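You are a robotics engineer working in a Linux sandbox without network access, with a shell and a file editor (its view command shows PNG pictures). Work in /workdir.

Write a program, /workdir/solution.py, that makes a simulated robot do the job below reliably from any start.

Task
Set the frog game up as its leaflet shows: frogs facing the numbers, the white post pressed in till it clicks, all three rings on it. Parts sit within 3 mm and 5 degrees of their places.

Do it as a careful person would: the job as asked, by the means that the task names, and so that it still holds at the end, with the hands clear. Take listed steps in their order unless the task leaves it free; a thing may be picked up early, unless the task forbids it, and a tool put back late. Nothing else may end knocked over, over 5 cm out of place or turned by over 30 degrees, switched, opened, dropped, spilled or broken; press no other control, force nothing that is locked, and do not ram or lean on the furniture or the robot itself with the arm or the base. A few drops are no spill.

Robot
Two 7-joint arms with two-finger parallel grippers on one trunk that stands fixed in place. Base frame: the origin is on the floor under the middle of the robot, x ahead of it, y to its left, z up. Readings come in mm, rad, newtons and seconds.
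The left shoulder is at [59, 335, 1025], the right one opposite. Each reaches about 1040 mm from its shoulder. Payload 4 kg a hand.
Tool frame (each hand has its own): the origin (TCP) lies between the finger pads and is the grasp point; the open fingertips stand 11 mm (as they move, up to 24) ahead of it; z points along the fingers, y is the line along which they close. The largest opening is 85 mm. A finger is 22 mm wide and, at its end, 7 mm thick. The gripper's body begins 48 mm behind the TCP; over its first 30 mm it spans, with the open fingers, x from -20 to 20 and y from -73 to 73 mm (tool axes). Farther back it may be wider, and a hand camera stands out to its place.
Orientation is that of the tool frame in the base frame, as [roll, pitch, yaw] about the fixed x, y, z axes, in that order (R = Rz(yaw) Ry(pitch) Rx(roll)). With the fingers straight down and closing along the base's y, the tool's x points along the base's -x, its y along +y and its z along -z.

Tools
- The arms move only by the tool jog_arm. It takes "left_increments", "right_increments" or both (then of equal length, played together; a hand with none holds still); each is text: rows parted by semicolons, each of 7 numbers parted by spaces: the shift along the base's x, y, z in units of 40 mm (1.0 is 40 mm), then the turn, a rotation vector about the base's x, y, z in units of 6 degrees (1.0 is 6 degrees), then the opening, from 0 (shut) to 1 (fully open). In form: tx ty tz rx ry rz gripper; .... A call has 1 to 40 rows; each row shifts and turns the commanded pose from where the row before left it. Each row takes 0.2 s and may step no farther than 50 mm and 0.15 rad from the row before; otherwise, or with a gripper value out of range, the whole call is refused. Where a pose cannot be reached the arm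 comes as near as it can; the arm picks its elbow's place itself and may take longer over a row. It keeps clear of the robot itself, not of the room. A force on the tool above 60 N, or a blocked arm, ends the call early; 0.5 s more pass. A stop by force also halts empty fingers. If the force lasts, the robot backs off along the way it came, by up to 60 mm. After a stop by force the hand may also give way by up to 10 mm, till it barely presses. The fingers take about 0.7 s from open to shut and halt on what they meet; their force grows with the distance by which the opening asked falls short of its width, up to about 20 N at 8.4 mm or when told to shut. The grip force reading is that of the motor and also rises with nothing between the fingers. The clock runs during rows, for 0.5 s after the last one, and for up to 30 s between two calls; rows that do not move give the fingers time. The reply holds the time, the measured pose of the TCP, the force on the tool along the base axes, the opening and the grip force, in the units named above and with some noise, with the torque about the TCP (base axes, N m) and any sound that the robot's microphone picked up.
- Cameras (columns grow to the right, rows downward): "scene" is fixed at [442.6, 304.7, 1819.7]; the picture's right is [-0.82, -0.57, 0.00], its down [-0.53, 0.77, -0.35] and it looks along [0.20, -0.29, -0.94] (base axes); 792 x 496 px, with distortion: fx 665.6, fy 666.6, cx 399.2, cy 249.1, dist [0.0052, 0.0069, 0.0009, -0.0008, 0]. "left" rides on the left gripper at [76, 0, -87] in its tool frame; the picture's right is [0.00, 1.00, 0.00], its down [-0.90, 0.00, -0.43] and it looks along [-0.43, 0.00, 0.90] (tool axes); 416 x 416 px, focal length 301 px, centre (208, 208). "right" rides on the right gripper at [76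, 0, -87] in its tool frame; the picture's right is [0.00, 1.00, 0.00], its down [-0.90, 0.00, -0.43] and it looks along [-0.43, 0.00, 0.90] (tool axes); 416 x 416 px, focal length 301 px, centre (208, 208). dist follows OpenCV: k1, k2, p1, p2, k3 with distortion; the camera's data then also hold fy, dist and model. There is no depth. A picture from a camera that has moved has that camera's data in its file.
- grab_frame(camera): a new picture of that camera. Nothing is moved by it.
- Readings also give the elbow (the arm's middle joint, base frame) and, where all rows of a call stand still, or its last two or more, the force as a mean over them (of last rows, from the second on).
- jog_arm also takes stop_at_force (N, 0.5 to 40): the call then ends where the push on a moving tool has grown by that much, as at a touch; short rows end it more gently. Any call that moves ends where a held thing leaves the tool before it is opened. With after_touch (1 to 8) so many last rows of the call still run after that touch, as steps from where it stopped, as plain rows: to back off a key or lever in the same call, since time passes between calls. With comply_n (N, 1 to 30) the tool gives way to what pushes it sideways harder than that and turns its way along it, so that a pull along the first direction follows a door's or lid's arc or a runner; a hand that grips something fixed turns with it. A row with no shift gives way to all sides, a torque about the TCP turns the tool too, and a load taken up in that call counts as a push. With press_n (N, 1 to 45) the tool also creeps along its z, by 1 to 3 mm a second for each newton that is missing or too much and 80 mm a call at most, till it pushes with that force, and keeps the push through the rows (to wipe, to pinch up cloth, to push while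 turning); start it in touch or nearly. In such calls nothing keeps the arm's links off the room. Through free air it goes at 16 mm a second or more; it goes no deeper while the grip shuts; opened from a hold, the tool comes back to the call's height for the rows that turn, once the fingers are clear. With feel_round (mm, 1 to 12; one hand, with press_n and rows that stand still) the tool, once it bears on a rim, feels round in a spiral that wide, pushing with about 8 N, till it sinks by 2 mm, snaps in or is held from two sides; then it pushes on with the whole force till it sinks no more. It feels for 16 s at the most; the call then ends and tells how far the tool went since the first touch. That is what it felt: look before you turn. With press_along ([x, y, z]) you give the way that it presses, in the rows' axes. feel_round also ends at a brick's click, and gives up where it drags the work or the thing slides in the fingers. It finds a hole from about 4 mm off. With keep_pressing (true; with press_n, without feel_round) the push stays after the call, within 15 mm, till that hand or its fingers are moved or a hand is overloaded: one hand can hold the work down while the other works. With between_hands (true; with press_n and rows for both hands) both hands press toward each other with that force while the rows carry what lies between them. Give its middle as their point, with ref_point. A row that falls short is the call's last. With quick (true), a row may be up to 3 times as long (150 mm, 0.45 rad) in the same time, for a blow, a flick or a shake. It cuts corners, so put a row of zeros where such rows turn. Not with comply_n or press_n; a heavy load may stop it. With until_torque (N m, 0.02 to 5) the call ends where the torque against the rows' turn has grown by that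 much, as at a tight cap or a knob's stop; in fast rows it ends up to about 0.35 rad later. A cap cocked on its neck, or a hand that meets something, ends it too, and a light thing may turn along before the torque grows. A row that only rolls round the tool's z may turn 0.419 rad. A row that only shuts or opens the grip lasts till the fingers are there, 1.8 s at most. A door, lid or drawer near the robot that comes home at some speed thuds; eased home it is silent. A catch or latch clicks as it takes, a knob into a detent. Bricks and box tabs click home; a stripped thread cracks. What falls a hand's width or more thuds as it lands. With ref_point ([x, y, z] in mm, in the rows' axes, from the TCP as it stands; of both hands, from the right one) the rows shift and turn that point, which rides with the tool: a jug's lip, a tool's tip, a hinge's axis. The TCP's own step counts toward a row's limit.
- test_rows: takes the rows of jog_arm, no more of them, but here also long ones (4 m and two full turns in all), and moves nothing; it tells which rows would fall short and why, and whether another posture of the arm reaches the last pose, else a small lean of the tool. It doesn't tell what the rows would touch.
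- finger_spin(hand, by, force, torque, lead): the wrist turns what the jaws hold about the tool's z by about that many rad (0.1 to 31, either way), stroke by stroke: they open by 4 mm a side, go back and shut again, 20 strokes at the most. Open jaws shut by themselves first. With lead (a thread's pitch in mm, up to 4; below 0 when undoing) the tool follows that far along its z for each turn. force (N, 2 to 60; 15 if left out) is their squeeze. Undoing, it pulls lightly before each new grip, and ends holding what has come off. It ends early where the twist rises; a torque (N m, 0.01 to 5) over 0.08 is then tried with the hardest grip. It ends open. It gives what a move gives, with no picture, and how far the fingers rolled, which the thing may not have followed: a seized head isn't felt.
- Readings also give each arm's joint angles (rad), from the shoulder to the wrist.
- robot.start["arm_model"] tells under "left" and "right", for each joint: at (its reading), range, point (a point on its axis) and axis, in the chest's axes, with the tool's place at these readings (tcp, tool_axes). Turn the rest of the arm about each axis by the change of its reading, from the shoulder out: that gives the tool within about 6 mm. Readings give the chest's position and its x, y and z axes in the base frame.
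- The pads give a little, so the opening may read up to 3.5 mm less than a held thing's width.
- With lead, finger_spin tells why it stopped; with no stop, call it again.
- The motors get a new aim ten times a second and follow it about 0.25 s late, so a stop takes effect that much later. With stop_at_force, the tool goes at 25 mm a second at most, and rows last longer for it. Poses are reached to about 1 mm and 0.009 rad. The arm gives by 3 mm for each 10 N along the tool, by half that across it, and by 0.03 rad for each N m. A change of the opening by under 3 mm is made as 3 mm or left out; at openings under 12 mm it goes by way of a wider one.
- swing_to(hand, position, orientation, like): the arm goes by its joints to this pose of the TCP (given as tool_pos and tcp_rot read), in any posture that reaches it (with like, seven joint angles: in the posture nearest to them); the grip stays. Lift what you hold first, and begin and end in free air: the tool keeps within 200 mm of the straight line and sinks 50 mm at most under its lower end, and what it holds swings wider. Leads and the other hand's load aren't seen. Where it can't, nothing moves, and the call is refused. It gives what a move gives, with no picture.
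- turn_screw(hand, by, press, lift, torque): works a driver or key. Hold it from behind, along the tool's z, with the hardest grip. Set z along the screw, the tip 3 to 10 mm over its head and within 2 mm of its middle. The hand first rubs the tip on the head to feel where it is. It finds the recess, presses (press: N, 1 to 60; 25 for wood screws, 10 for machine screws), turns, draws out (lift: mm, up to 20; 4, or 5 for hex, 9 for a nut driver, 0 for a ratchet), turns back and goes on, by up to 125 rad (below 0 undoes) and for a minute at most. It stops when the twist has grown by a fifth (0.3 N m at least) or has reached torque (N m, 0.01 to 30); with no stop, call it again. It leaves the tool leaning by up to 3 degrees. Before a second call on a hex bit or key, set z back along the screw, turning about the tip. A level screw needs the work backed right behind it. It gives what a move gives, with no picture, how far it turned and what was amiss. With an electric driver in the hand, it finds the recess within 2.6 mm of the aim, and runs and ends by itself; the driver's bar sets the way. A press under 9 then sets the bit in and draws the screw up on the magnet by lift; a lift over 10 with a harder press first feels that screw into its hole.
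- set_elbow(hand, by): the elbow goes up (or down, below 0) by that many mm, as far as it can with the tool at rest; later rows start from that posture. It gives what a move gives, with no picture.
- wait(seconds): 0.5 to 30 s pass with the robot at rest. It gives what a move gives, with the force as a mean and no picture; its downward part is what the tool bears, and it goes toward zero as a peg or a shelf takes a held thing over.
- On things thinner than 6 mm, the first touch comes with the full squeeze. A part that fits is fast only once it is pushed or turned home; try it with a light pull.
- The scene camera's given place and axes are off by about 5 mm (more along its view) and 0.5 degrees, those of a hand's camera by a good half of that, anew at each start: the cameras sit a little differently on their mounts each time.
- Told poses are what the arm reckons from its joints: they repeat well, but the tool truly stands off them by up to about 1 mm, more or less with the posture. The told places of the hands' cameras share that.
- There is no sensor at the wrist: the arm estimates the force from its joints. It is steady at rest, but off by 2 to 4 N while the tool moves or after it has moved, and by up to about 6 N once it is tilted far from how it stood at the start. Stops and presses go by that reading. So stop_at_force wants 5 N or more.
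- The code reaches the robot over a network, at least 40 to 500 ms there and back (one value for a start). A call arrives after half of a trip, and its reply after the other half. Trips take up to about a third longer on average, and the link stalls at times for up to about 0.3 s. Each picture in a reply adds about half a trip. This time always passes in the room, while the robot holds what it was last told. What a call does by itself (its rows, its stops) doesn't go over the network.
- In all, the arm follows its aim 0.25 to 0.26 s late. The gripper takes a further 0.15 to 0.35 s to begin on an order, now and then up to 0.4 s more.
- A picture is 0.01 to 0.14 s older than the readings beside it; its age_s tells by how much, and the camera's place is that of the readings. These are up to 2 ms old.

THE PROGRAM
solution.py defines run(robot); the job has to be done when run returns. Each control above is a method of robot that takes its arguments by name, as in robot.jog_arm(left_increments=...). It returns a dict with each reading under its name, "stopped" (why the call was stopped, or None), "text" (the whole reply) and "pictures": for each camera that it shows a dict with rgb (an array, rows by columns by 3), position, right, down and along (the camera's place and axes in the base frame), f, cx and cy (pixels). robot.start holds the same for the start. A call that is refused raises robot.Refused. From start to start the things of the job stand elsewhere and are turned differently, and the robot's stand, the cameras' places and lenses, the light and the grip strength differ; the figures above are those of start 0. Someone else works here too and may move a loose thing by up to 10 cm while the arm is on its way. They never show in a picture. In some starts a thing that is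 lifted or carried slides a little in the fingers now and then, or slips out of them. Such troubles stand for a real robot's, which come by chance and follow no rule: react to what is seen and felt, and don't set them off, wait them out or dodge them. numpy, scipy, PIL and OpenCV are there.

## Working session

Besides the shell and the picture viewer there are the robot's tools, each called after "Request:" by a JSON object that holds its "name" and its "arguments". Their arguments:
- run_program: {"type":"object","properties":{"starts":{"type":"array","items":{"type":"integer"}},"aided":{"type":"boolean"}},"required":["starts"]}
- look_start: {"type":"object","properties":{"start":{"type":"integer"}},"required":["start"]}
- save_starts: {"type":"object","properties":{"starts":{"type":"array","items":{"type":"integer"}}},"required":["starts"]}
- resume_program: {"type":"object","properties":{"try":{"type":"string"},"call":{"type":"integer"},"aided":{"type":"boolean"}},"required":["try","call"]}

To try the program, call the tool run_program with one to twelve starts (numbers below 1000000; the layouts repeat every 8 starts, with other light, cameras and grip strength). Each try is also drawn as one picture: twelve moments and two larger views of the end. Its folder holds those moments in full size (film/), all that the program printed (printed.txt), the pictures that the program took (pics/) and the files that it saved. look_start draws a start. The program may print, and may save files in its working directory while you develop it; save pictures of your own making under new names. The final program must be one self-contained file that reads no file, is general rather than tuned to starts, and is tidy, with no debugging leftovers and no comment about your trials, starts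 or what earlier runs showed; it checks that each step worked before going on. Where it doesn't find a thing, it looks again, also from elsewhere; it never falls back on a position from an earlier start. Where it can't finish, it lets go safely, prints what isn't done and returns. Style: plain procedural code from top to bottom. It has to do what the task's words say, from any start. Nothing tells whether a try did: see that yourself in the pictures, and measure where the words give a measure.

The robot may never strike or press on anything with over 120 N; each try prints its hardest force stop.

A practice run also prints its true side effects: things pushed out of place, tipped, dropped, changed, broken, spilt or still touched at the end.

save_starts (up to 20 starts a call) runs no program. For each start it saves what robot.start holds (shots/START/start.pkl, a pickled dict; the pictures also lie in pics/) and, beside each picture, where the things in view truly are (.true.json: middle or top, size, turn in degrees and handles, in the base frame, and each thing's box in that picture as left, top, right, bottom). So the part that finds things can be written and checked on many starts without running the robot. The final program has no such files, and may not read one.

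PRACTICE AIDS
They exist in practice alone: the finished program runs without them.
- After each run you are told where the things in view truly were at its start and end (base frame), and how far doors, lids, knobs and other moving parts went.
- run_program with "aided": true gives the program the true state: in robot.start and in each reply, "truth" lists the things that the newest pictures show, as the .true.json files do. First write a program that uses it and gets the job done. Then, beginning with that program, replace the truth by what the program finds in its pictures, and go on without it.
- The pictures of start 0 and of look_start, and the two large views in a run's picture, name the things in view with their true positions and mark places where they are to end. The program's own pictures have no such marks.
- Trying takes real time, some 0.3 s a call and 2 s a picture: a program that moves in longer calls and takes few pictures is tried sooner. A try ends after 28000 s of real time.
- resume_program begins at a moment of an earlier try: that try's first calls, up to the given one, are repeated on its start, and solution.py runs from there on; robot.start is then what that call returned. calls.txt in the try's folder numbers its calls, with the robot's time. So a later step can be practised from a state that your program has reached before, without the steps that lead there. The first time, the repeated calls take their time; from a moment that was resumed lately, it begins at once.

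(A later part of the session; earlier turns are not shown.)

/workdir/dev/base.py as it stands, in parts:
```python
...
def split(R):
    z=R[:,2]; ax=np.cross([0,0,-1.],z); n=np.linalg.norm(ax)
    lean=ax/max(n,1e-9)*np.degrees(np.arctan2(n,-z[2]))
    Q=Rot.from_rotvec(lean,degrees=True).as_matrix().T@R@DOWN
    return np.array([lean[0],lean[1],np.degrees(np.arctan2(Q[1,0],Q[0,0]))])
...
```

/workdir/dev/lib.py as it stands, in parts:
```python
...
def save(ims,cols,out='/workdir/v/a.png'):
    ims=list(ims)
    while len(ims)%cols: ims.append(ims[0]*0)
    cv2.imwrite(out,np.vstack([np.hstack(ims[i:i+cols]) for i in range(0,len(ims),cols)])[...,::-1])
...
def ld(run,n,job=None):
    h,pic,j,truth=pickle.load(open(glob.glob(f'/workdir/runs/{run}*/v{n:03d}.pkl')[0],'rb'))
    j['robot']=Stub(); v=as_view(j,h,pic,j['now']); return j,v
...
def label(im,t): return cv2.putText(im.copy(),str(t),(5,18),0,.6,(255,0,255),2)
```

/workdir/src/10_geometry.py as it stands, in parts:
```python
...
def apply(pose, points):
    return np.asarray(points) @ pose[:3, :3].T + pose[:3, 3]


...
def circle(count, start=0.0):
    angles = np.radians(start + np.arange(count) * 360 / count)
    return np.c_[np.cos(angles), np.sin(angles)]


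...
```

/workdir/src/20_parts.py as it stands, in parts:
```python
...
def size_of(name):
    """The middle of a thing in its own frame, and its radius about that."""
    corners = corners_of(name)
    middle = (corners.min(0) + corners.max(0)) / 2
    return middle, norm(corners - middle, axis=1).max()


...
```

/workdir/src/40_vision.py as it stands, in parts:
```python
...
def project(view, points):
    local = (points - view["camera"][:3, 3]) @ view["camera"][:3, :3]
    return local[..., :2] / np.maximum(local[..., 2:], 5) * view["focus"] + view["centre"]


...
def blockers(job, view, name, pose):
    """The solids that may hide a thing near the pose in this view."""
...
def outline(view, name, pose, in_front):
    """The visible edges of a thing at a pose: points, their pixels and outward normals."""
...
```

Request:
{"name": "run_program", "arguments": {"starts": [28,29,30,31,32,33,34,35,36,37,38,39]}}

```text
start 28: the program ran to its end; ended at 1055 s after 432 calls; force stops 0; side effects: none; picture: runs/021_start28/film.png
truly, at the start (base frame, mm): frog game box middle [737.0, -10.0, 786.0], turned -89.0 degrees; red back board middle [746.0, -278.0, 804.0], turned -105.0 degrees; blue side board middle [702.0, -245.0, 791.0], turned -105.0 degrees; brass bridge middle [559.0, -220.0, 761.0], turned -71.0 degrees; blue side board middle [651.0, -231.0, 791.0], turned -105.0 degrees; brass bridge middle [537.0, -330.0, 761.0], turned -111.0 degrees; big brass frog middle [720.0, 247.0, 772.0], turned -103.0 degrees; small brass frog middle [777.0, 374.0, 763.0], turned -102.0 degrees; small brass frog middle [710.0, 172.0, 763.0], turned -94.0 degrees; paddle spinner middle [602.0, 208.0, 755.0], turned -82.0 degrees; throwing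 ring middle [621.0, 345.0, 744.0], turned -107.0 degrees; throwing ring middle [617.0, 271.0, 744.0], turned -103.0 degrees; throwing ring middle [525.0, 80.0, 744.0], turned -96.0 degrees; white ring post middle [636.0, -330.0, 775.0], turned -105.0 degrees
truly, at the end (base frame, mm): frog game box middle [692.0, -23.0, 786.0], turned -104.0 degrees; red back board middle [781.0, -45.0, 852.0], turned -104.0 degrees; blue side board middle [684.0, -124.0, 839.0], turned -14.0 degrees; brass bridge middle [658.0, -78.0, 816.0], turned -104.0 degrees; blue side board middle [732.0, 70.0, 839.0], turned -14.0 degrees; brass bridge middle [687.0, 41.0, 816.0], turned -104.0 degrees; big brass frog middle [737.0, -35.0, 836.0], turned -104.0 degrees; small brass frog middle [727.0, -92.0, 827.0], turned -104.0 degrees; small brass frog middle [755.0, 21.0, 827.0], turned -104.0 degrees; paddle spinner middle [672.0, -19.0, 824.0], turned -104.0 degrees; throwing ring middle [596.0, -96.0, 817.0], turned -97.0 degrees; throwing ring middle [596.0, -94.0, 808.0], turned -106.0 degrees; throwing ring middle [596.0, -95.0, 826.0], turned -109.0 degrees; white ring post middle [596.0, -94.0, 822.0], turned -102.0 degrees; brass roof knob middle [640.0, -540.0, 752.0], turned -90.0 degrees; board holder middle [697.0, -264.0, 750.0], turned -106.0 degrees
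Trouble: the bridge 2 did not go into its seat. #179
The frog game is set up. #432

start 29: the program ran to its end; ended at 1050 s after 425 calls; force stops 0; side effects: none; picture: runs/021_start29/film.png
truly, at the start (base frame, mm): frog game box middle [745.0, -21.0, 786.0], turned -73.0 degrees; red back board middle [764.0, -278.0, 804.0], turned -67.0 degrees; blue side board middle [708.0, -280.0, 791.0], turned -67.0 degrees; brass bridge middle [569.0, -227.0, 761.0], turned -93.0 degrees; blue side board middle [660.0, -300.0, 791.0], turned -67.0 degrees; brass bridge middle [526.0, -309.0, 761.0], turned -103.0 degrees; big brass frog middle [747.0, 260.0, 772.0], turned -70.0 degrees; small brass frog middle [727.0, 367.0, 763.0], turned -78.0 degrees; small brass frog middle [738.0, 163.0, 763.0], turned -61.0 degrees; paddle spinner middle [662.0, 223.0, 755.0], turned -80.0 degrees; throwing ring middle [671.0, 386.0, 744.0], turned -74.0 degrees; throwing ring middle [646.0, 292.0, 744.0], turned -109.0 degrees; throwing ring middle [549.0, 170.0, 744.0], turned -69.0 degrees; white ring post middle [710.0, -388.0, 775.0], turned -67.0 degrees
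truly, at the end (base frame, mm): frog game box middle [699.0, -35.0, 786.0], turned -76.0 degrees; red back board middle [787.0, -14.0, 852.0], turned -76.0 degrees; blue side board middle [691.0, 66.0, 839.0], turned 14.0 degrees; brass bridge middle [664.0, 20.0, 816.0], turned -76.0 degrees; blue side board middle [738.0, -128.0, 839.0], turned 14.0 degrees; brass bridge middle [693.0, -100.0, 816.0], turned -76.0 degrees; big brass frog middle [743.0, -25.0, 836.0], turned -76.0 degrees; small brass frog middle [761.0, -80.0, 827.0], turned -76.0 degrees; small brass frog middle [734.0, 33.0, 827.0], turned -77.0 degrees; paddle spinner middle [678.0, -41.0, 824.0], turned -76.0 degrees; throwing ring middle [647.0, -144.0, 808.0], turned -67.0 degrees; throwing ring middle [646.0, -144.0, 817.0], turned -81.0 degrees; throwing ring middle [647.0, -143.0, 826.0], turned -97.0 degrees; white ring post middle [645.0, -143.0, 822.0], turned -65.0 degrees; brass roof knob middle [640.0, -540.0, 752.0], turned -90.0 degrees; board holder middle [716.0, -298.0, 750.0], turned -67.0 degrees
Trouble: the bridge 2 did not go into its seat. #175
The frog game is set up. #425

start 30: the program ran to its end; ended at 1383 s after 510 calls; force stops 0; side effects: none; picture: runs/021_start30/film.png
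truly, at the start (base frame, mm): frog game box middle [739.0, -33.0, 786.0], turned -70.0 degrees; red back board middle [791.0, -358.0, 804.0], turned -123.0 degrees; blue side board middle [758.0, -314.0, 791.0], turned -123.0 degrees; brass bridge middle [551.0, -183.0, 761.0], turned -114.0 degrees; blue side board middle [714.0, -286.0, 791.0], turned -123.0 degrees; brass bridge middle [600.0, -260.0, 761.0], turned -123.0 degrees; big brass frog middle [741.0, 253.0, 772.0], turned -104.0 degrees; small brass frog middle [696.0, 344.0, 763.0], turned -72.0 degrees; small brass frog middle [758.0, 148.0, 763.0], turned -87.0 degrees; paddle spinner middle [615.0, 208.0, 755.0], turned -98.0 degrees; throwing ring middle [608.0, 309.0, 744.0], turned -69.0 degrees; throwing ring middle [707.0, 157.0, 744.0], turned -77.0 degrees; throwing ring middle [565.0, 91.0, 744.0], turned -114.0 degrees; white ring post middle [670.0, -376.0, 775.0], turned -123.0 degrees; board holder middle [747.0, -330.0, 750.0], turned -123.0 degrees
truly, at the end (base frame, mm): frog game box middle [692.0, -32.0, 786.0], turned -98.0 degrees; red back board middle [783.0, -44.0, 852.0], turned -98.0 degrees; blue side board middle [722.0, 65.0, 839.0], turned -8.0 degrees; brass bridge middle [680.0, 31.0, 816.0], turned -98.0 degrees; blue side board middle [695.0, -133.0, 839.0], turned -8.0 degrees; brass bridge middle [663.0, -89.0, 816.0], turned 82.0 degrees; big brass frog middle [738.0, -39.0, 836.0], turned -98.0 degrees; small brass frog middle [750.0, 18.0, 827.0], turned -98.0 degrees; small brass frog middle [734.0, -96.0, 827.0], turned -97.0 degrees; paddle spinner middle [672.0, -30.0, 824.0], turned -98.0 degrees; throwing ring middle [604.0, -113.0, 817.0],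 turned -67.0 degrees; throwing ring middle [604.0, -112.0, 808.0], turned -67.0 degrees; throwing ring middle [604.0, -112.0, 826.0], turned -109.0 degrees; white ring post middle [603.0, -112.0, 822.0], turned -128.0 degrees; brass roof knob middle [640.0, -540.0, 752.0], turned -90.0 degrees; short lantern candle middle [625.0, -620.0, 771.0], turned -90.0 degrees
Trouble: the spinner slipped out of the fingers. #135
Trouble: the bridge 1 did not go into its seat. #213
The frog game is set up. #510

start 31: the program ran to its end; ended at 1143 s after 419 calls; force stops 0; side effects: none; picture: runs/021_start31/film.png
truly, at the start (base frame, mm): frog game box middle [768.0, -8.0, 786.0], turned -91.0 degrees; red back board middle [768.0, -321.0, 804.0], turned -80.0 degrees; blue side board middle [713.0, -310.0, 791.0], turned -80.0 degrees; brass bridge middle [573.0, -211.0, 761.0], turned -121.0 degrees; blue side board middle [662.0, -319.0, 791.0], turned -80.0 degrees; brass bridge middle [547.0, -382.0, 761.0], turned -67.0 degrees; big brass frog middle [779.0, 273.0, 772.0], turned -78.0 degrees; small brass frog middle [716.0, 391.0, 763.0], turned -85.0 degrees; small brass frog middle [613.0, 47.0, 763.0], turned -62.0 degrees; paddle spinner middle [636.0, 202.0, 755.0], turned -70.0 degrees; throwing ring middle [652.0, 382.0, 744.0], turned -76.0 degrees; throwing ring middle [697.0, 245.0, 744.0], turned -55.0 degrees; throwing ring middle [555.0, 191.0, 744.0], turned -66.0 degrees; white ring post middle [691.0, -416.0, 775.0], turned -80.0 degrees
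truly, at the end (base frame, mm): frog game box middle [735.0, -37.0, 786.0], turned -112.0 degrees; red back board middle [820.0, -71.0, 852.0], turned -112.0 degrees; blue side board middle [787.0, 49.0, 839.0], turned -22.0 degrees; brass bridge middle [739.0, 27.0, 816.0], turned -112.0 degrees; blue side board middle [713.0, -136.0, 839.0], turned -22.0 degrees; brass bridge middle [693.0, -86.0, 816.0], turned 68.0 degrees; big brass frog middle [778.0, -55.0, 836.0], turned -112.0 degrees; small brass frog middle [803.0, -2.0, 827.0], turned -111.0 degrees; small brass frog middle [760.0, -110.0, 827.0], turned -112.0 degrees; paddle spinner middle [715.0, -30.0, 824.0], turned -112.0 degrees; throwing ring middle [630.0, -95.0, 817.0], turned -71.0 degrees; throwing ring middle [630.0, -95.0, 808.0], turned -52.0 degrees; throwing ring middle [629.0, -94.0, 826.0], turned -66.0 degrees; white ring post middle [629.0, -94.0, 822.0], turned -80.0 degrees; brass roof knob middle [640.0, -540.0, 752.0], turned -90.0 degrees; board holder middle [717.0, -330.0, 750.0], turned -80.0 degrees
The frog game is set up. #419

start 32: the program ran to its end; ended at 971 s after 399 calls; force stops 0; side effects: none; picture: runs/021_start32/film.png
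truly, at the start (base frame, mm): frog game box middle [739.0, -10.0, 786.0], turned -85.0 degrees; red back board middle [719.0, -281.0, 804.0], turned -86.0 degrees; blue side board middle [666.0, -265.0, 791.0], turned -86.0 degrees; brass bridge middle [539.0, -161.0, 761.0], turned -116.0 degrees; blue side board middle [614.0, -269.0, 791.0], turned -86.0 degrees; brass bridge middle [673.0, -435.0, 761.0], turned -55.0 degrees; big brass frog middle [755.0, 268.0, 772.0], turned -59.0 degrees; small brass frog middle [746.0, 349.0, 763.0], turned -65.0 degrees; small brass frog middle [744.0, 158.0, 763.0], turned -100.0 degrees; paddle spinner middle [553.0, 141.0, 755.0], turned -110.0 degrees; throwing ring middle [686.0, 356.0, 744.0], turned -78.0 degrees; throwing ring middle [659.0, 258.0, 744.0], turned -94.0 degrees; throwing ring middle [589.0, 54.0, 744.0], turned -71.0 degrees; white ring post middle [633.0, -367.0, 775.0], turned -86.0 degrees
truly, at the end (base frame, mm): frog game box middle [693.0, -23.0, 786.0], turned -112.0 degrees; red back board middle [778.0, -57.0, 852.0], turned -112.0 degrees; blue side board middle [746.0, 63.0, 839.0], turned -22.0 degrees; brass bridge middle [696.0, 41.0, 816.0], turned -113.0 degrees; blue side board middle [671.0, -122.0, 839.0], turned -22.0 degrees; brass bridge middle [651.0, -72.0, 816.0], turned 68.0 degrees; big brass frog middle [736.0, -40.0, 836.0], turned -112.0 degrees; small brass frog middle [761.0, 12.0, 827.0], turned -112.0 degrees; small brass frog middle [718.0, -96.0, 827.0], turned -112.0 degrees; paddle spinner middle [674.0, -15.0, 824.0], turned -112.0 degrees; throwing ring middle [588.0, -81.0, 808.0], turned -72.0 degrees; throwing ring middle [589.0, -81.0, 817.0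], turned -103.0 degrees; throwing ring middle [588.0, -81.0, 826.0], turned -69.0 degrees; white ring post middle [588.0, -80.0, 822.0], turned -86.0 degrees; brass roof knob middle [640.0, -540.0, 752.0], turned -90.0 degrees; board holder middle [667.0, -285.0, 750.0], turned -86.0 degrees
The frog game is set up. #399

start 33: the program ran to its end; ended at 1139 s after 423 calls; force stops 0; side effects: none; picture: runs/021_start33/film.png
truly, at the start (base frame, mm): frog game box middle [719.0, -15.0, 786.0], turned -69.0 degrees; red back board middle [745.0, -269.0, 804.0], turned -69.0 degrees; blue side board middle [690.0, -269.0, 791.0], turned -69.0 degrees; brass bridge middle [547.0, -154.0, 761.0], turned -99.0 degrees; blue side board middle [641.0, -288.0, 791.0], turned -69.0 degrees; brass bridge middle [545.0, -353.0, 761.0], turned -74.0 degrees; big brass frog middle [782.0, 205.0, 772.0], turned -90.0 degrees; small brass frog middle [764.0, 274.0, 763.0], turned -80.0 degrees; small brass frog middle [711.0, 158.0, 763.0], turned -99.0 degrees; paddle spinner middle [632.0, 358.0, 755.0], turned -100.0 degrees; throwing ring middle [710.0, 297.0, 744.0], turned -72.0 degrees; throwing ring middle [638.0, 274.0, 744.0], turned -128.0 degrees; throwing ring middle [563.0, 193.0, 744.0], turned -76.0 degrees; white ring post middle [688.0, -377.0, 775.0], turned -69.0 degrees; board holder middle [697.0, -288.0, 750.0], turned -69.0 degrees
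truly, at the end (base frame, mm): frog game box middle [675.0, -28.0, 786.0], turned -78.0 degrees; red back board middle [764.0, -9.0, 852.0], turned -78.0 degrees; blue side board middle [669.0, 74.0, 839.0], turned 12.0 degrees; brass bridge middle [641.0, 27.0, 816.0], turned -78.0 degrees; blue side board middle [712.0, -122.0, 839.0], turned 12.0 degrees; brass bridge middle [667.0, -92.0, 816.0], turned -78.0 degrees; big brass frog middle [720.0, -18.0, 836.0], turned -77.0 degrees; small brass frog middle [736.0, -74.0, 827.0], turned -78.0 degrees; small brass frog middle [711.0, 39.0, 827.0], turned -78.0 degrees; paddle spinner middle [654.0, -34.0, 824.0], turned -78.0 degrees; throwing ring middle [620.0, -134.0, 808.0], turned -69.0 degrees; throwing ring middle [620.0, -135.0, 817.0], turned -123.0 degrees; throwing ring middle [619.0, -134.0, 826.0], turned -111.0 degrees; white ring post middle [619.0, -134.0, 822.0], turned -74.0 degrees; brass roof knob middle [640.0, -540.0, 752.0], turned -90.0 degrees; board holder middle [697.0, -288.0, 750.0], turned -69.0 degrees
Trouble: the bridge 2 did not go into its seat. #173
The frog game is set up. #423

start 34: the program ran to its end; ended at 1012 s after 428 calls; force stops 0; side effects: none; picture: runs/021_start34/film.png
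truly, at the start (base frame, mm): frog game box middle [739.0, -4.0, 786.0], turned -83.0 degrees; red back board middle [763.0, -293.0, 804.0], turned -90.0 degrees; blue side board middle [711.0, -274.0, 791.0], turned -90.0 degrees; brass bridge middle [537.0, -134.0, 761.0], turned -73.0 degrees; blue side board middle [659.0, -274.0, 791.0], turned -90.0 degrees; brass bridge middle [584.0, -387.0, 761.0], turned -75.0 degrees; big brass frog middle [727.0, 239.0, 772.0], turned -91.0 degrees; small brass frog middle [766.0, 322.0, 763.0], turned -95.0 degrees; small brass frog middle [830.0, 187.0, 763.0], turned -65.0 degrees; paddle spinner middle [528.0, 221.0, 755.0], turned -91.0 degrees; throwing ring middle [592.0, 315.0, 744.0], turned -88.0 degrees; throwing ring middle [636.0, 267.0, 744.0], turned -82.0 degrees; throwing ring middle [603.0, 175.0, 744.0], turned -62.0 degrees; white ring post middle [671.0, -374.0, 775.0], turned -90.0 degrees
truly, at the end (base frame, mm): frog game box middle [694.0, -2.0, 786.0], turned -110.0 degrees; red back board middle [780.0, -33.0, 852.0], turned -110.0 degrees; blue side board middle [675.0, -101.0, 839.0], turned -20.0 degrees; brass bridge middle [696.0, 62.0, 816.0], turned -110.0 degrees; blue side board middle [744.0, 87.0, 839.0], turned -20.0 degrees; brass bridge middle [653.0, -51.0, 816.0], turned -110.0 degrees; big brass frog middle [737.0, -18.0, 836.0], turned -110.0 degrees; small brass frog middle [721.0, -74.0, 827.0], turned -110.0 degrees; small brass frog middle [762.0, 36.0, 827.0], turned -110.0 degrees; paddle spinner middle [675.0, 6.0, 824.0], turned -110.0 degrees; throwing ring middle [591.0, -62.0, 826.0], turned -100.0 degrees; throwing ring middle [591.0, -62.0, 808.0], turned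 -88.0 degrees; throwing ring middle [590.0, -62.0, 817.0], turned -63.0 degrees; white ring post middle [590.0, -62.0, 822.0], turned -84.0 degrees; brass roof knob middle [640.0, -540.0, 752.0], turned -90.0 degrees; board holder middle [711.0, -294.0, 750.0], turned -90.0 degrees
Trouble: the bridge 1 did not go into its seat. #176
The frog game is set up. #428

start 35: the program ran to its end; ended at 1007 s after 399 calls; force stops 0; side effects: none; picture: runs/021_start35/film.png
truly, at the start (base frame, mm): frog game box middle [740.0, -11.0, 786.0], turned -95.0 degrees; red back board middle [722.0, -279.0, 804.0], turned -80.0 degrees; blue side board middle [667.0, -268.0, 791.0], turned -80.0 degrees; brass bridge middle [539.0, -203.0, 761.0], turned -115.0 degrees; blue side board middle [616.0, -277.0, 791.0], turned -80.0 degrees; brass bridge middle [542.0, -357.0, 761.0], turned -96.0 degrees; big brass frog middle [720.0, 248.0, 772.0], turned -52.0 degrees; small brass frog middle [783.0, 371.0, 763.0], turned -76.0 degrees; small brass frog middle [703.0, 155.0, 763.0], turned -112.0 degrees; paddle spinner middle [550.0, 237.0, 755.0], turned -79.0 degrees; throwing ring middle [678.0, 358.0, 744.0], turned -97.0 degrees; throwing ring middle [547.0, 172.0, 744.0], turned -84.0 degrees; throwing ring middle [581.0, 88.0, 744.0], turned -52.0 degrees; white ring post middle [645.0, -374.0, 775.0], turned -80.0 degrees; board holder middle [671.0, -288.0, 750.0], turned -80.0 degrees
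truly, at the end (base frame, mm): frog game box middle [696.0, -24.0, 786.0], turned -104.0 degrees; red back board middle [784.0, -45.0, 852.0], turned -104.0 degrees; blue side board middle [736.0, 70.0, 839.0], turned -14.0 degrees; brass bridge middle [661.0, -78.0, 816.0], turned -104.0 degrees; blue side board middle [687.0, -125.0, 839.0], turned -14.0 degrees; brass bridge middle [690.0, 40.0, 816.0], turned -104.0 degrees; big brass frog middle [740.0, -35.0, 836.0], turned -104.0 degrees; small brass frog middle [730.0, -92.0, 827.0], turned -104.0 degrees; small brass frog middle [758.0, 21.0, 827.0], turned -104.0 degrees; paddle spinner middle [675.0, -19.0, 824.0], turned -104.0 degrees; throwing ring middle [600.0, -95.0, 808.0], turned -96.0 degrees; throwing ring middle [599.0, -95.0, 826.0], turned -60.0 degrees; throwing ring middle [600.0, -96.0, 817.0], turned -47.0 degrees; white ring post middle [599.0, -94.0, 822.0], turned -78.0 degrees; brass roof knob middle [640.0, -540.0, 752.0], turned -90.0 degrees; board holder middle [670.0, -288.0, 750.0], turned -80.0 degrees
The frog game is set up. #399

start 36: the program ran to its end; ended at 1789 s after 642 calls; force stops 0; side effects: none; picture: runs/021_start36/film.png
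truly, at the start (base frame, mm): frog game box middle [737.0, -10.0, 786.0], turned -89.0 degrees; red back board middle [746.0, -278.0, 804.0], turned -105.0 degrees; blue side board middle [702.0, -245.0, 791.0], turned -105.0 degrees; brass bridge middle [559.0, -220.0, 761.0], turned -71.0 degrees; blue side board middle [651.0, -231.0, 791.0], turned -105.0 degrees; brass bridge middle [537.0, -330.0, 761.0], turned -111.0 degrees; big brass frog middle [720.0, 247.0, 772.0], turned -103.0 degrees; small brass frog middle [777.0, 374.0, 763.0], turned -102.0 degrees; small brass frog middle [710.0, 172.0, 763.0], turned -94.0 degrees; paddle spinner middle [602.0, 208.0, 755.0], turned -82.0 degrees; throwing ring middle [621.0, 345.0, 744.0], turned -107.0 degrees; throwing ring middle [617.0, 271.0, 744.0], turned -103.0 degrees; throwing ring middle [525.0, 80.0, 744.0], turned -96.0 degrees; white ring post middle [636.0, -330.0, 775.0], turned -105.0 degrees; board holder middle [696.0, -264.0, 750.0], turned -105.0 degrees
truly, at the end (base frame, mm): frog game box middle [691.0, -27.0, 786.0], turned -104.0 degrees; red back board middle [779.0, -49.0, 852.0], turned -104.0 degrees; blue side board middle [682.0, -127.0, 839.0], turned -14.0 degrees; brass bridge middle [686.0, 38.0, 816.0], turned -105.0 degrees; blue side board middle [732.0, 66.0, 839.0], turned -14.0 degrees; brass bridge middle [656.0, -80.0, 816.0], turned -104.0 degrees; big brass frog middle [736.0, -38.0, 836.0], turned -104.0 degrees; small brass frog middle [726.0, -95.0, 827.0], turned -103.0 degrees; small brass frog middle [754.0, 17.0, 827.0], turned -104.0 degrees; paddle spinner middle [671.0, -22.0, 824.0], turned -104.0 degrees; throwing ring middle [595.0, -98.0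, 808.0], turned -106.0 degrees; throwing ring middle [594.0, -97.0, 817.0], turned -96.0 degrees; throwing ring middle [594.0, -97.0, 826.0], turned -118.0 degrees; white ring post middle [594.0, -97.0, 822.0], turned -110.0 degrees; brass roof knob middle [640.0, -540.0, 752.0], turned -90.0 degrees; board holder middle [696.0, -264.0, 750.0], turned -105.0 degrees
Trouble: the bridge 2 did not go into its seat. #176
Trouble: the bridge 2 did not go into its seat. #203
Trouble: the bridge 1 did not go into its seat. #257
Trouble: the bridge 1 did not go into its seat. #285
Trouble: the bridge 1 did not go into its seat. #341
Trouble: the bridge 1 did not go into its seat. #368
The frog game is set up. #642

start 37: the program ran to its end; ended at 1185 s after 426 calls; force stops 0; side effects: none; picture: runs/021_start37/film.png
truly, at the start (base frame, mm): frog game box middle [745.0, -21.0, 786.0], turned -73.0 degrees; red back board middle [764.0, -278.0, 804.0], turned -67.0 degrees; blue side board middle [708.0, -280.0, 791.0], turned -67.0 degrees; brass bridge middle [569.0, -227.0, 761.0], turned -93.0 degrees; blue side board middle [660.0, -300.0, 791.0], turned -67.0 degrees; brass bridge middle [526.0, -309.0, 761.0], turned -103.0 degrees; big brass frog middle [747.0, 260.0, 772.0], turned -70.0 degrees; small brass frog middle [727.0, 367.0, 763.0], turned -78.0 degrees; small brass frog middle [738.0, 163.0, 763.0], turned -61.0 degrees; paddle spinner middle [662.0, 223.0, 755.0], turned -80.0 degrees; throwing ring middle [671.0, 386.0, 744.0], turned -74.0 degrees; throwing ring middle [646.0, 292.0, 744.0], turned -109.0 degrees; throwing ring middle [549.0, 170.0, 744.0], turned -69.0 degrees; white ring post middle [710.0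, -388.0, 775.0], turned -67.0 degrees; board holder middle [716.0, -298.0, 750.0], turned -67.0 degrees
truly, at the end (base frame, mm): frog game box middle [699.0, -36.0, 786.0], turned -83.0 degrees; red back board middle [789.0, -24.0, 852.0], turned -82.0 degrees; blue side board middle [702.0, 66.0, 839.0], turned 7.0 degrees; brass bridge middle [670.0, 22.0, 816.0], turned -82.0 degrees; blue side board middle [728.0, -133.0, 839.0], turned 7.0 degrees; brass bridge middle [686.0, -99.0, 816.0], turned -83.0 degrees; big brass frog middle [744.0, -30.0, 836.0], turned -83.0 degrees; small brass frog middle [741.0, 28.0, 827.0], turned -83.0 degrees; small brass frog middle [756.0, -87.0, 827.0], turned -82.0 degrees; paddle spinner middle [678.0, -40.0, 824.0], turned -83.0 degrees; throwing ring middle [636.0, -139.0, 808.0], turned -72.0 degrees; throwing ring middle [635.0, -137.0, 817.0], turned -111.0 degrees; throwing ring middle [636.0, -138.0, 826.0], turned -101.0 degrees; white ring post middle [634.0, -137.0, 822.0], turned -65.0 degrees; brass roof knob middle [640.0, -540.0, 752.0], turned -90.0 degrees; board holder middle [716.0, -298.0, 750.0], turned -67.0 degrees
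Trouble: the blue board 1 did not go into its seat. #258
The frog game is set up. #426

start 38: the program ran to its end; ended at 1141 s after 417 calls; force stops 0; side effects: none; picture: runs/021_start38/film.png
truly, at the start (base frame, mm): frog game box middle [739.0, -33.0, 786.0], turned -70.0 degrees; red back board middle [791.0, -358.0, 804.0], turned -123.0 degrees; blue side board middle [758.0, -313.0, 791.0], turned -123.0 degrees; brass bridge middle [551.0, -183.0, 761.0], turned -114.0 degrees; blue side board middle [714.0, -285.0, 791.0], turned -123.0 degrees; brass bridge middle [600.0, -260.0, 761.0], turned -123.0 degrees; big brass frog middle [741.0, 254.0, 772.0], turned -104.0 degrees; small brass frog middle [696.0, 344.0, 763.0], turned -72.0 degrees; small brass frog middle [758.0, 148.0, 763.0], turned -87.0 degrees; paddle spinner middle [615.0, 208.0, 755.0], turned -98.0 degrees; throwing ring middle [608.0, 309.0, 744.0], turned -68.0 degrees; throwing ring middle [707.0, 157.0, 744.0], turned -77.0 degrees; throwing ring middle [565.0, 91.0, 744.0], turned -114.0 degrees; white ring post middle [670.0, -376.0, 775.0], turned -123.0 degrees
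truly, at the end (base frame, mm): frog game box middle [693.0, -34.0, 786.0], turned -98.0 degrees; red back board middle [783.0, -46.0, 852.0], turned -98.0 degrees; blue side board middle [722.0, 63.0, 839.0], turned -8.0 degrees; brass bridge middle [664.0, -91.0, 816.0], turned -98.0 degrees; blue side board middle [695.0, -135.0, 839.0], turned -8.0 degrees; brass bridge middle [680.0, 29.0, 816.0], turned -98.0 degrees; big brass frog middle [738.0, -40.0, 836.0], turned -98.0 degrees; small brass frog middle [750.0, 16.0, 827.0], turned -98.0 degrees; small brass frog middle [735.0, -98.0, 827.0], turned -98.0 degrees; paddle spinner middle [672.0, -31.0, 824.0], turned -98.0 degrees; throwing ring middle [605.0, -115.0, 817.0], turned -61.0 degrees; throwing ring middle [605.0, -116.0, 808.0], turned -86.0 degrees; throwing ring middle [604.0, -115.0, 826.0], turned -121.0 degrees; white ring post middle [604.0, -115.0, 822.0], turned -127.0 degrees; brass roof knob middle [640.0, -540.0, 752.0], turned -90.0 degrees; short lantern candle middle [625.0, -620.0, 771.0], turned -90.0 degrees
The frog game is set up. #417

start 39: the program ran to its end; ended at 1112 s after 422 calls; force stops 0; side effects: none; picture: runs/021_start39/film.png
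truly, at the start (base frame, mm): frog game box middle [768.0, -8.0, 786.0], turned -91.0 degrees; red back board middle [768.0, -321.0, 804.0], turned -80.0 degrees; blue side board middle [713.0, -310.0, 791.0], turned -80.0 degrees; brass bridge middle [573.0, -211.0, 761.0], turned -121.0 degrees; blue side board middle [662.0, -319.0, 791.0], turned -80.0 degrees; brass bridge middle [547.0, -382.0, 761.0], turned -67.0 degrees; big brass frog middle [779.0, 273.0, 772.0], turned -78.0 degrees; small brass frog middle [716.0, 391.0, 763.0], turned -85.0 degrees; small brass frog middle [613.0, 47.0, 763.0], turned -62.0 degrees; paddle spinner middle [636.0, 202.0, 755.0], turned -70.0 degrees; throwing ring middle [652.0, 382.0, 744.0], turned -76.0 degrees; throwing ring middle [697.0, 245.0, 744.0], turned -55.0 degrees; throwing ring middle [555.0, 191.0, 744.0], turned -66.0 degrees; white ring post middle [691.0, -416.0, 775.0], turned -80.0 degrees; board holder middle [717.0, -330.0, 750.0], turned -80.0 degrees
truly, at the end (base frame, mm): frog game box middle [735.0, -38.0, 786.0], turned -112.0 degrees; red back board middle [820.0, -72.0, 852.0], turned -112.0 degrees; blue side board middle [787.0, 49.0, 839.0], turned -22.0 degrees; brass bridge middle [738.0, 26.0, 816.0], turned -112.0 degrees; blue side board middle [713.0, -137.0, 839.0], turned -22.0 degrees; brass bridge middle [693.0, -87.0, 816.0], turned 68.0 degrees; big brass frog middle [778.0, -55.0, 836.0], turned -112.0 degrees; small brass frog middle [803.0, -3.0, 827.0], turned -112.0 degrees; small brass frog middle [760.0, -111.0, 827.0], turned -112.0 degrees; paddle spinner middle [716.0, -31.0, 824.0], turned -112.0 degrees; throwing ring middle [630.0, -95.0, 817.0],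 turned -72.0 degrees; throwing ring middle [630.0, -96.0, 808.0], turned -64.0 degrees; throwing ring middle [630.0, -95.0, 826.0], turned -67.0 degrees; white ring post middle [629.0, -95.0, 822.0], turned -79.0 degrees; brass roof knob middle [640.0, -540.0, 752.0], turned -90.0 degrees; board holder middle [717.0, -330.0, 750.0], turned -80.0 degrees
The frog game is set up. #422
```

```bash
cd /workdir; for s in 28 29 33 34 36; do echo "---- $s"; grep -B14 'did not go into' runs/021_start$s/log.txt | grep -v 'held\|odd' | cut -c1-210 | head -24; done
```

```text
---- 28
  #169 fit bridge 2 0.69 [-0.08 0.21 -0.28 0.23 0.13 -0.00]; box 0.80 [-0.80 -0.88 -0.14 -0.05 0.02 -0.04]
  #173 fit box 0.82 [-1.18 0.25 0.04 0.00 -0.01 0.03]
  #173 fit bridge 2 0.55 [-0.10 2.54 -3.44 2.75 0.12 0.08]; box 0.81 [-0.72 -0.77 -0.10 -0.01 -0.01 0.00]
    #176 off seat [0.27 0.03 3.74 -0.05 0.05 -0.25] [-0.7, 1.1, -0.5]
    #177 jog_a [('press', 12)] [-0.4, 3.1, 7.8] 15.9 
    #177 off seat [-0.39 -2.33 -2.79 -0.57 0.16 -0.25] [-0.4, 3.1, 7.8]
  #179 fit box 0.79 [-0.01 -0.34 0.05 0.00 -0.01 0.02]
  #179 fit bridge 2 0.64 [-0.02 -0.09 -0.09 -0.29 -0.03 0.03]; box 0.82 [-0.67 -0.89 0.16 -0.01 0.00 -0.01]
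Trouble: the bridge 2 did not go into its seat.
---- 29
  #165 fit bridge 2 0.71 [-0.04 0.05 0.22 -0.08 0.01 -0.10]; box 0.77 [-0.29 1.20 0.39 0.03 0.03 0.02]
  #169 fit box 0.76 [1.48 -0.38 -0.23 -0.01 -0.01 -0.01]
  #169 fit bridge 2 0.70 [-0.02 0.04 0.16 -0.08 -0.01 -0.06]; box 0.79 [-0.24 1.04 0.05 0.03 0.01 0.03]
    #172 off seat [0.04 -0.00 4.41 -0.22 0.05 -0.35] [-4.2, -3.7, 1.1]
    #173 jog_a [('press', 12)] [-6.8, -4.9, 10.9] 15.9 
    #173 off seat [0.45 0.88 1.06 0.30 -0.21 -0.19] [-6.8, -4.9, 10.9]
  #175 fit box 0.73 [0.39 -0.09 -0.18 -0.02 -0.01 -0.04]
  #175 fit bridge 2 0.77 [-0.02 0.66 0.29 1.37 0.06 0.06]; box 0.74 [-0.15 0.93 0.46 0.01 -0.02 0.02]
Trouble: the bridge 2 did not go into its seat.
---- 33
  #163 fit bridge 2 0.68 [-0.01 -2.02 -0.54 -1.38 -0.08 0.03]; box 0.80 [-0.45 1.16 -0.23 0.04 0.07 0.03]
  #167 fit box 0.80 [-0.44 0.13 0.07 -0.00 -0.02 -0.03]
  #167 fit bridge 2 0.69 [0.04 0.54 -0.82 0.44 0.00 -0.00]; box 0.77 [-0.31 1.08 -0.04 0.02 -0.01 0.02]
    #170 off seat [-0.37 0.10 3.32 -0.08 0.17 0.18] [-2.7, -1.6, 0.6]
    #171 jog_a [('press', 12)] [-4.8, -3.2, 8.4] 15.9 
    #171 off seat [-0.36 0.21 -4.78 -0.08 0.17 0.18] [-4.8, -3.2, 8.4]
  #173 fit box 0.80 [-0.39 0.14 0.10 -0.01 -0.00 -0.02]
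  #173 fit bridge 2 0.69 [-0.01 -1.17 0.03 -5.27 -0.03 0.05]; box 0.79 [-0.46 0.89 -0.14 0.01 0.00 0.01]
Trouble: the bridge 2 did not go into its seat.
---- 34
  #166 fit bridge 1 0.65 [-0.13 -0.05 -0.70 0.65 0.23 0.00]; box 0.77 [0.43 0.86 -0.38 0.04 -0.01 -0.02]
  #170 fit box 0.76 [-2.50 -0.54 0.41 0.01 0.01 0.06]
  #170 fit bridge 1 0.58 [-0.05 0.23 -0.02 0.31 0.13 0.02]; box 0.77 [0.38 0.61 -0.46 -0.01 -0.02 -0.02]
    #173 off seat [0.29 0.40 3.62 0.09 -0.28 0.19] [3.0, -1.5, 0.2]
    #174 jog_a [('press', 12)] [-5.3, -5.3, 10.7] 15.8 
    #174 off seat [0.34 0.91 1.05 0.49 -0.17 0.35] [-5.3, -5.3, 10.7]
  #176 fit box 0.74 [-2.57 -0.34 0.44 0.01 0.01 0.01]
  #176 fit bridge 1 0.57 [0.04 0.89 -0.19 3.05 -0.04 0.10]; box 0.76 [0.48 0.85 -0.47 -0.01 -0.03 -0.01]
Trouble: the bridge 1 did not go into its seat.
---- 36
  #166 fit bridge 2 0.58 [-0.01 -0.83 -0.10 -2.27 0.06 -0.06]; box 0.76 [0.27 -1.09 -0.35 0.02 0.02 -0.01]
  #170 fit box 0.75 [-1.98 -0.38 0.23 0.01 0.01 0.01]
  #170 fit bridge 2 0.53 [-0.04 2.04 -1.24 4.05 0.12 -0.01]; box 0.76 [0.27 -1.02 -0.24 -0.01 -0.02 0.00]
    #173 off seat [-0.00 -0.59 3.70 -0.10 0.04 0.14] [-0.2, -1.9, -0.6]
    #174 jog_a [('press', 12)] [-3.8, -1.7, 10.8] 16.1 
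    #174 off seat [-0.62 -1.32 0.70 -0.10 0.25 0.10] [-3.8, -1.7, 10.8]
  #176 fit box 0.75 [-2.18 0.50 0.26 0.01 0.01 0.01]
  #176 fit bridge 2 0.64 [-0.10 -0.07 -0.15 -0.26 0.09 0.04]; box 0.72 [0.30 -0.94 -0.38 -0.02 0.01 -0.03]
Trouble: the bridge 2 did not go into its seat.
--
  #193 fit bridge 2 0.67 [0.06 -0.01 -0.40 -0.63 -0.04 -0.05]; box 0.77 [0.00 -0.32 -0.05 0.03 0.03 -0.01]
  #197 fit box 0.79 [-0.92 0.16 0.06 0.01 -0.00 0.04]
  #197 fit bridge 2 0.56 [-0.12 1.05 -2.06 0.57 0.17 0.11]; box 0.81 [-0.09 -0.44 -0.08 0.00 -0.03 -0.04]
    #200 off seat [-0.59 -0.70 3.99 -0.32 0.10 -0.28] [-0.4, -1.6, 0.0]
    #201 jog_a [('press', 12)] [-6.7, -2.9, 11.3] 16.1 
    #201 off seat [-1.00 -1.00 -0.65 -0.03 0.41 -0.08] [-6.7, -2.9, 11.3]
  #203 fit box 0.80 [-0.83 0.16 0.07 0.01 0.01 0.02]
  #203 fit bridge 2 0.69 [-0.07 -0.12 -0.04 -0.32 0.08 0.07]; box 0.80 [-0.17 -0.39 -0.11 -0.01 -0.01 -0.00]
Trouble: the bridge 2 did not go into its seat.
--
  #247 fit bridge 1 0.68 [0.09 -0.02 -0.11 0.03 -0.19 -0.02]; box 0.78 [0.25 0.35 -0.13 0.05 -0.02 0.06]
  #251 fit box 0.79 [-0.16 -0.22 0.03 0.00 0.01 -0.06]
  #251 fit bridge 1 0.68 [0.17 -0.03 -0.08 -0.01 -0.22 0.04]; box 0.79 [0.22 0.24 0.05 0.01 0.00 0.01]
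    #254 off seat [-0.06 0.33 4.48 0.50 0.20 -0.08] [-1.0, -1.5, 0.1]
```

```bash
cd /workdir && for s in 29 34 36; do echo "---- $s"; grep -B16 'did not go into' runs/021_start$s/log.txt | grep 'held\|==' | cut -c1-210 | head -8; done; cat > dev/b1.py <<'E'
exec(open('dev/lib.py').read())
ims=[]
for a in sys.argv[1:]:
    s,n=a.split(':'); run=s if '_' in s else '021_start'+s; n=int(n)
    for m in (n-1,n):
        j,v=ld(run,m); (name,_),=j['held'].values(); P=j['poses'][name]; c=project(v,apply(P,size_of(name)[0])); r=(size_of(name)[1]+12)*v['focus']/norm(P[:3,3]-v['camera'][:3,3]); k=150/r
        im=cv2.warpAffine(v['raw'],np.array([[k,0,150-k*c[0]],[0,k,150-k*c[1]]]),(300,300),flags=cv2.INTER_CUBIC)
        pts,px,nr=outline(v,name,P,blockers(j,v,name,P))
        for q in ((px-c)*k+150).round().astype(int): cv2.circle(im,tuple(q),1,(0,255,255),-1)
        ims.append(label(im,a+' '+str(m)))
save(ims,4)
E
python dev/b1.py 29:169 29:175 34:170 34:176 36:170 36:176 33:167 33:173
```

```text
---- 29
  #165 held bridge 2 0.70 [-0.17 0.11 1.10 -1.02 0.02 -0.04]
  #165 held bridge 2 0.70 [-0.17 0.11 1.10 -1.02 0.02 -0.04]
  #169 held bridge 2 0.64 [0.47 -0.25 -9.11 -0.46 -0.18 -0.16]
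  #169 held bridge 2 0.70 [-0.10 -0.23 -0.40 -0.21 -0.01 0.01]
  #175 held bridge 2 0.67 [0.13 3.62 -2.84 5.06 -0.03 -0.03]
  #175 held bridge 2 0.77 [0.10 -2.06 3.26 -2.88 0.04 0.04]
---- 34
  #166 held bridge 1 0.68 [0.58 2.33 -0.36 2.37 -0.04 -0.14]
  #166 held bridge 1 0.66 [0.58 2.35 -0.49 2.57 -0.04 -0.13]
  #170 held bridge 1 0.50 [0.48 2.83 -3.70 2.49 -0.24 0.13]
  #170 held bridge 1 0.58 [0.33 0.04 -0.61 0.32 -0.04 0.04]
  #176 held bridge 1 0.58 [-0.10 2.67 -2.61 1.64 -0.01 0.38]
  #176 held bridge 1 0.57 [-0.22 9.06 2.44 21.24 0.04 0.31]
---- 36
  #166 held bridge 2 0.58 [0.38 1.44 -0.03 3.65 -0.11 0.07]
  #166 held bridge 2 0.59 [0.35 0.80 0.61 3.00 -0.10 0.08]
  #170 held bridge 2 0.57 [-0.17 -3.38 0.15 -1.29 0.23 0.07]
  #170 held bridge 2 0.51 [-0.04 -3.60 -3.16 -6.66 0.07 -0.04]
  #176 held bridge 2 0.57 [-0.10 -0.57 1.44 0.63 0.10 0.08]
  #176 held bridge 2 0.68 [-0.47 5.66 -6.58 8.16 0.25 -0.12]
  #193 held bridge 2 0.68 [0.23 -3.10 10.08 -10.50 -0.11 0.01]
  #193 held bridge 2 0.67 [0.22 -3.15 10.06 -10.78 -0.10 0.01]
```

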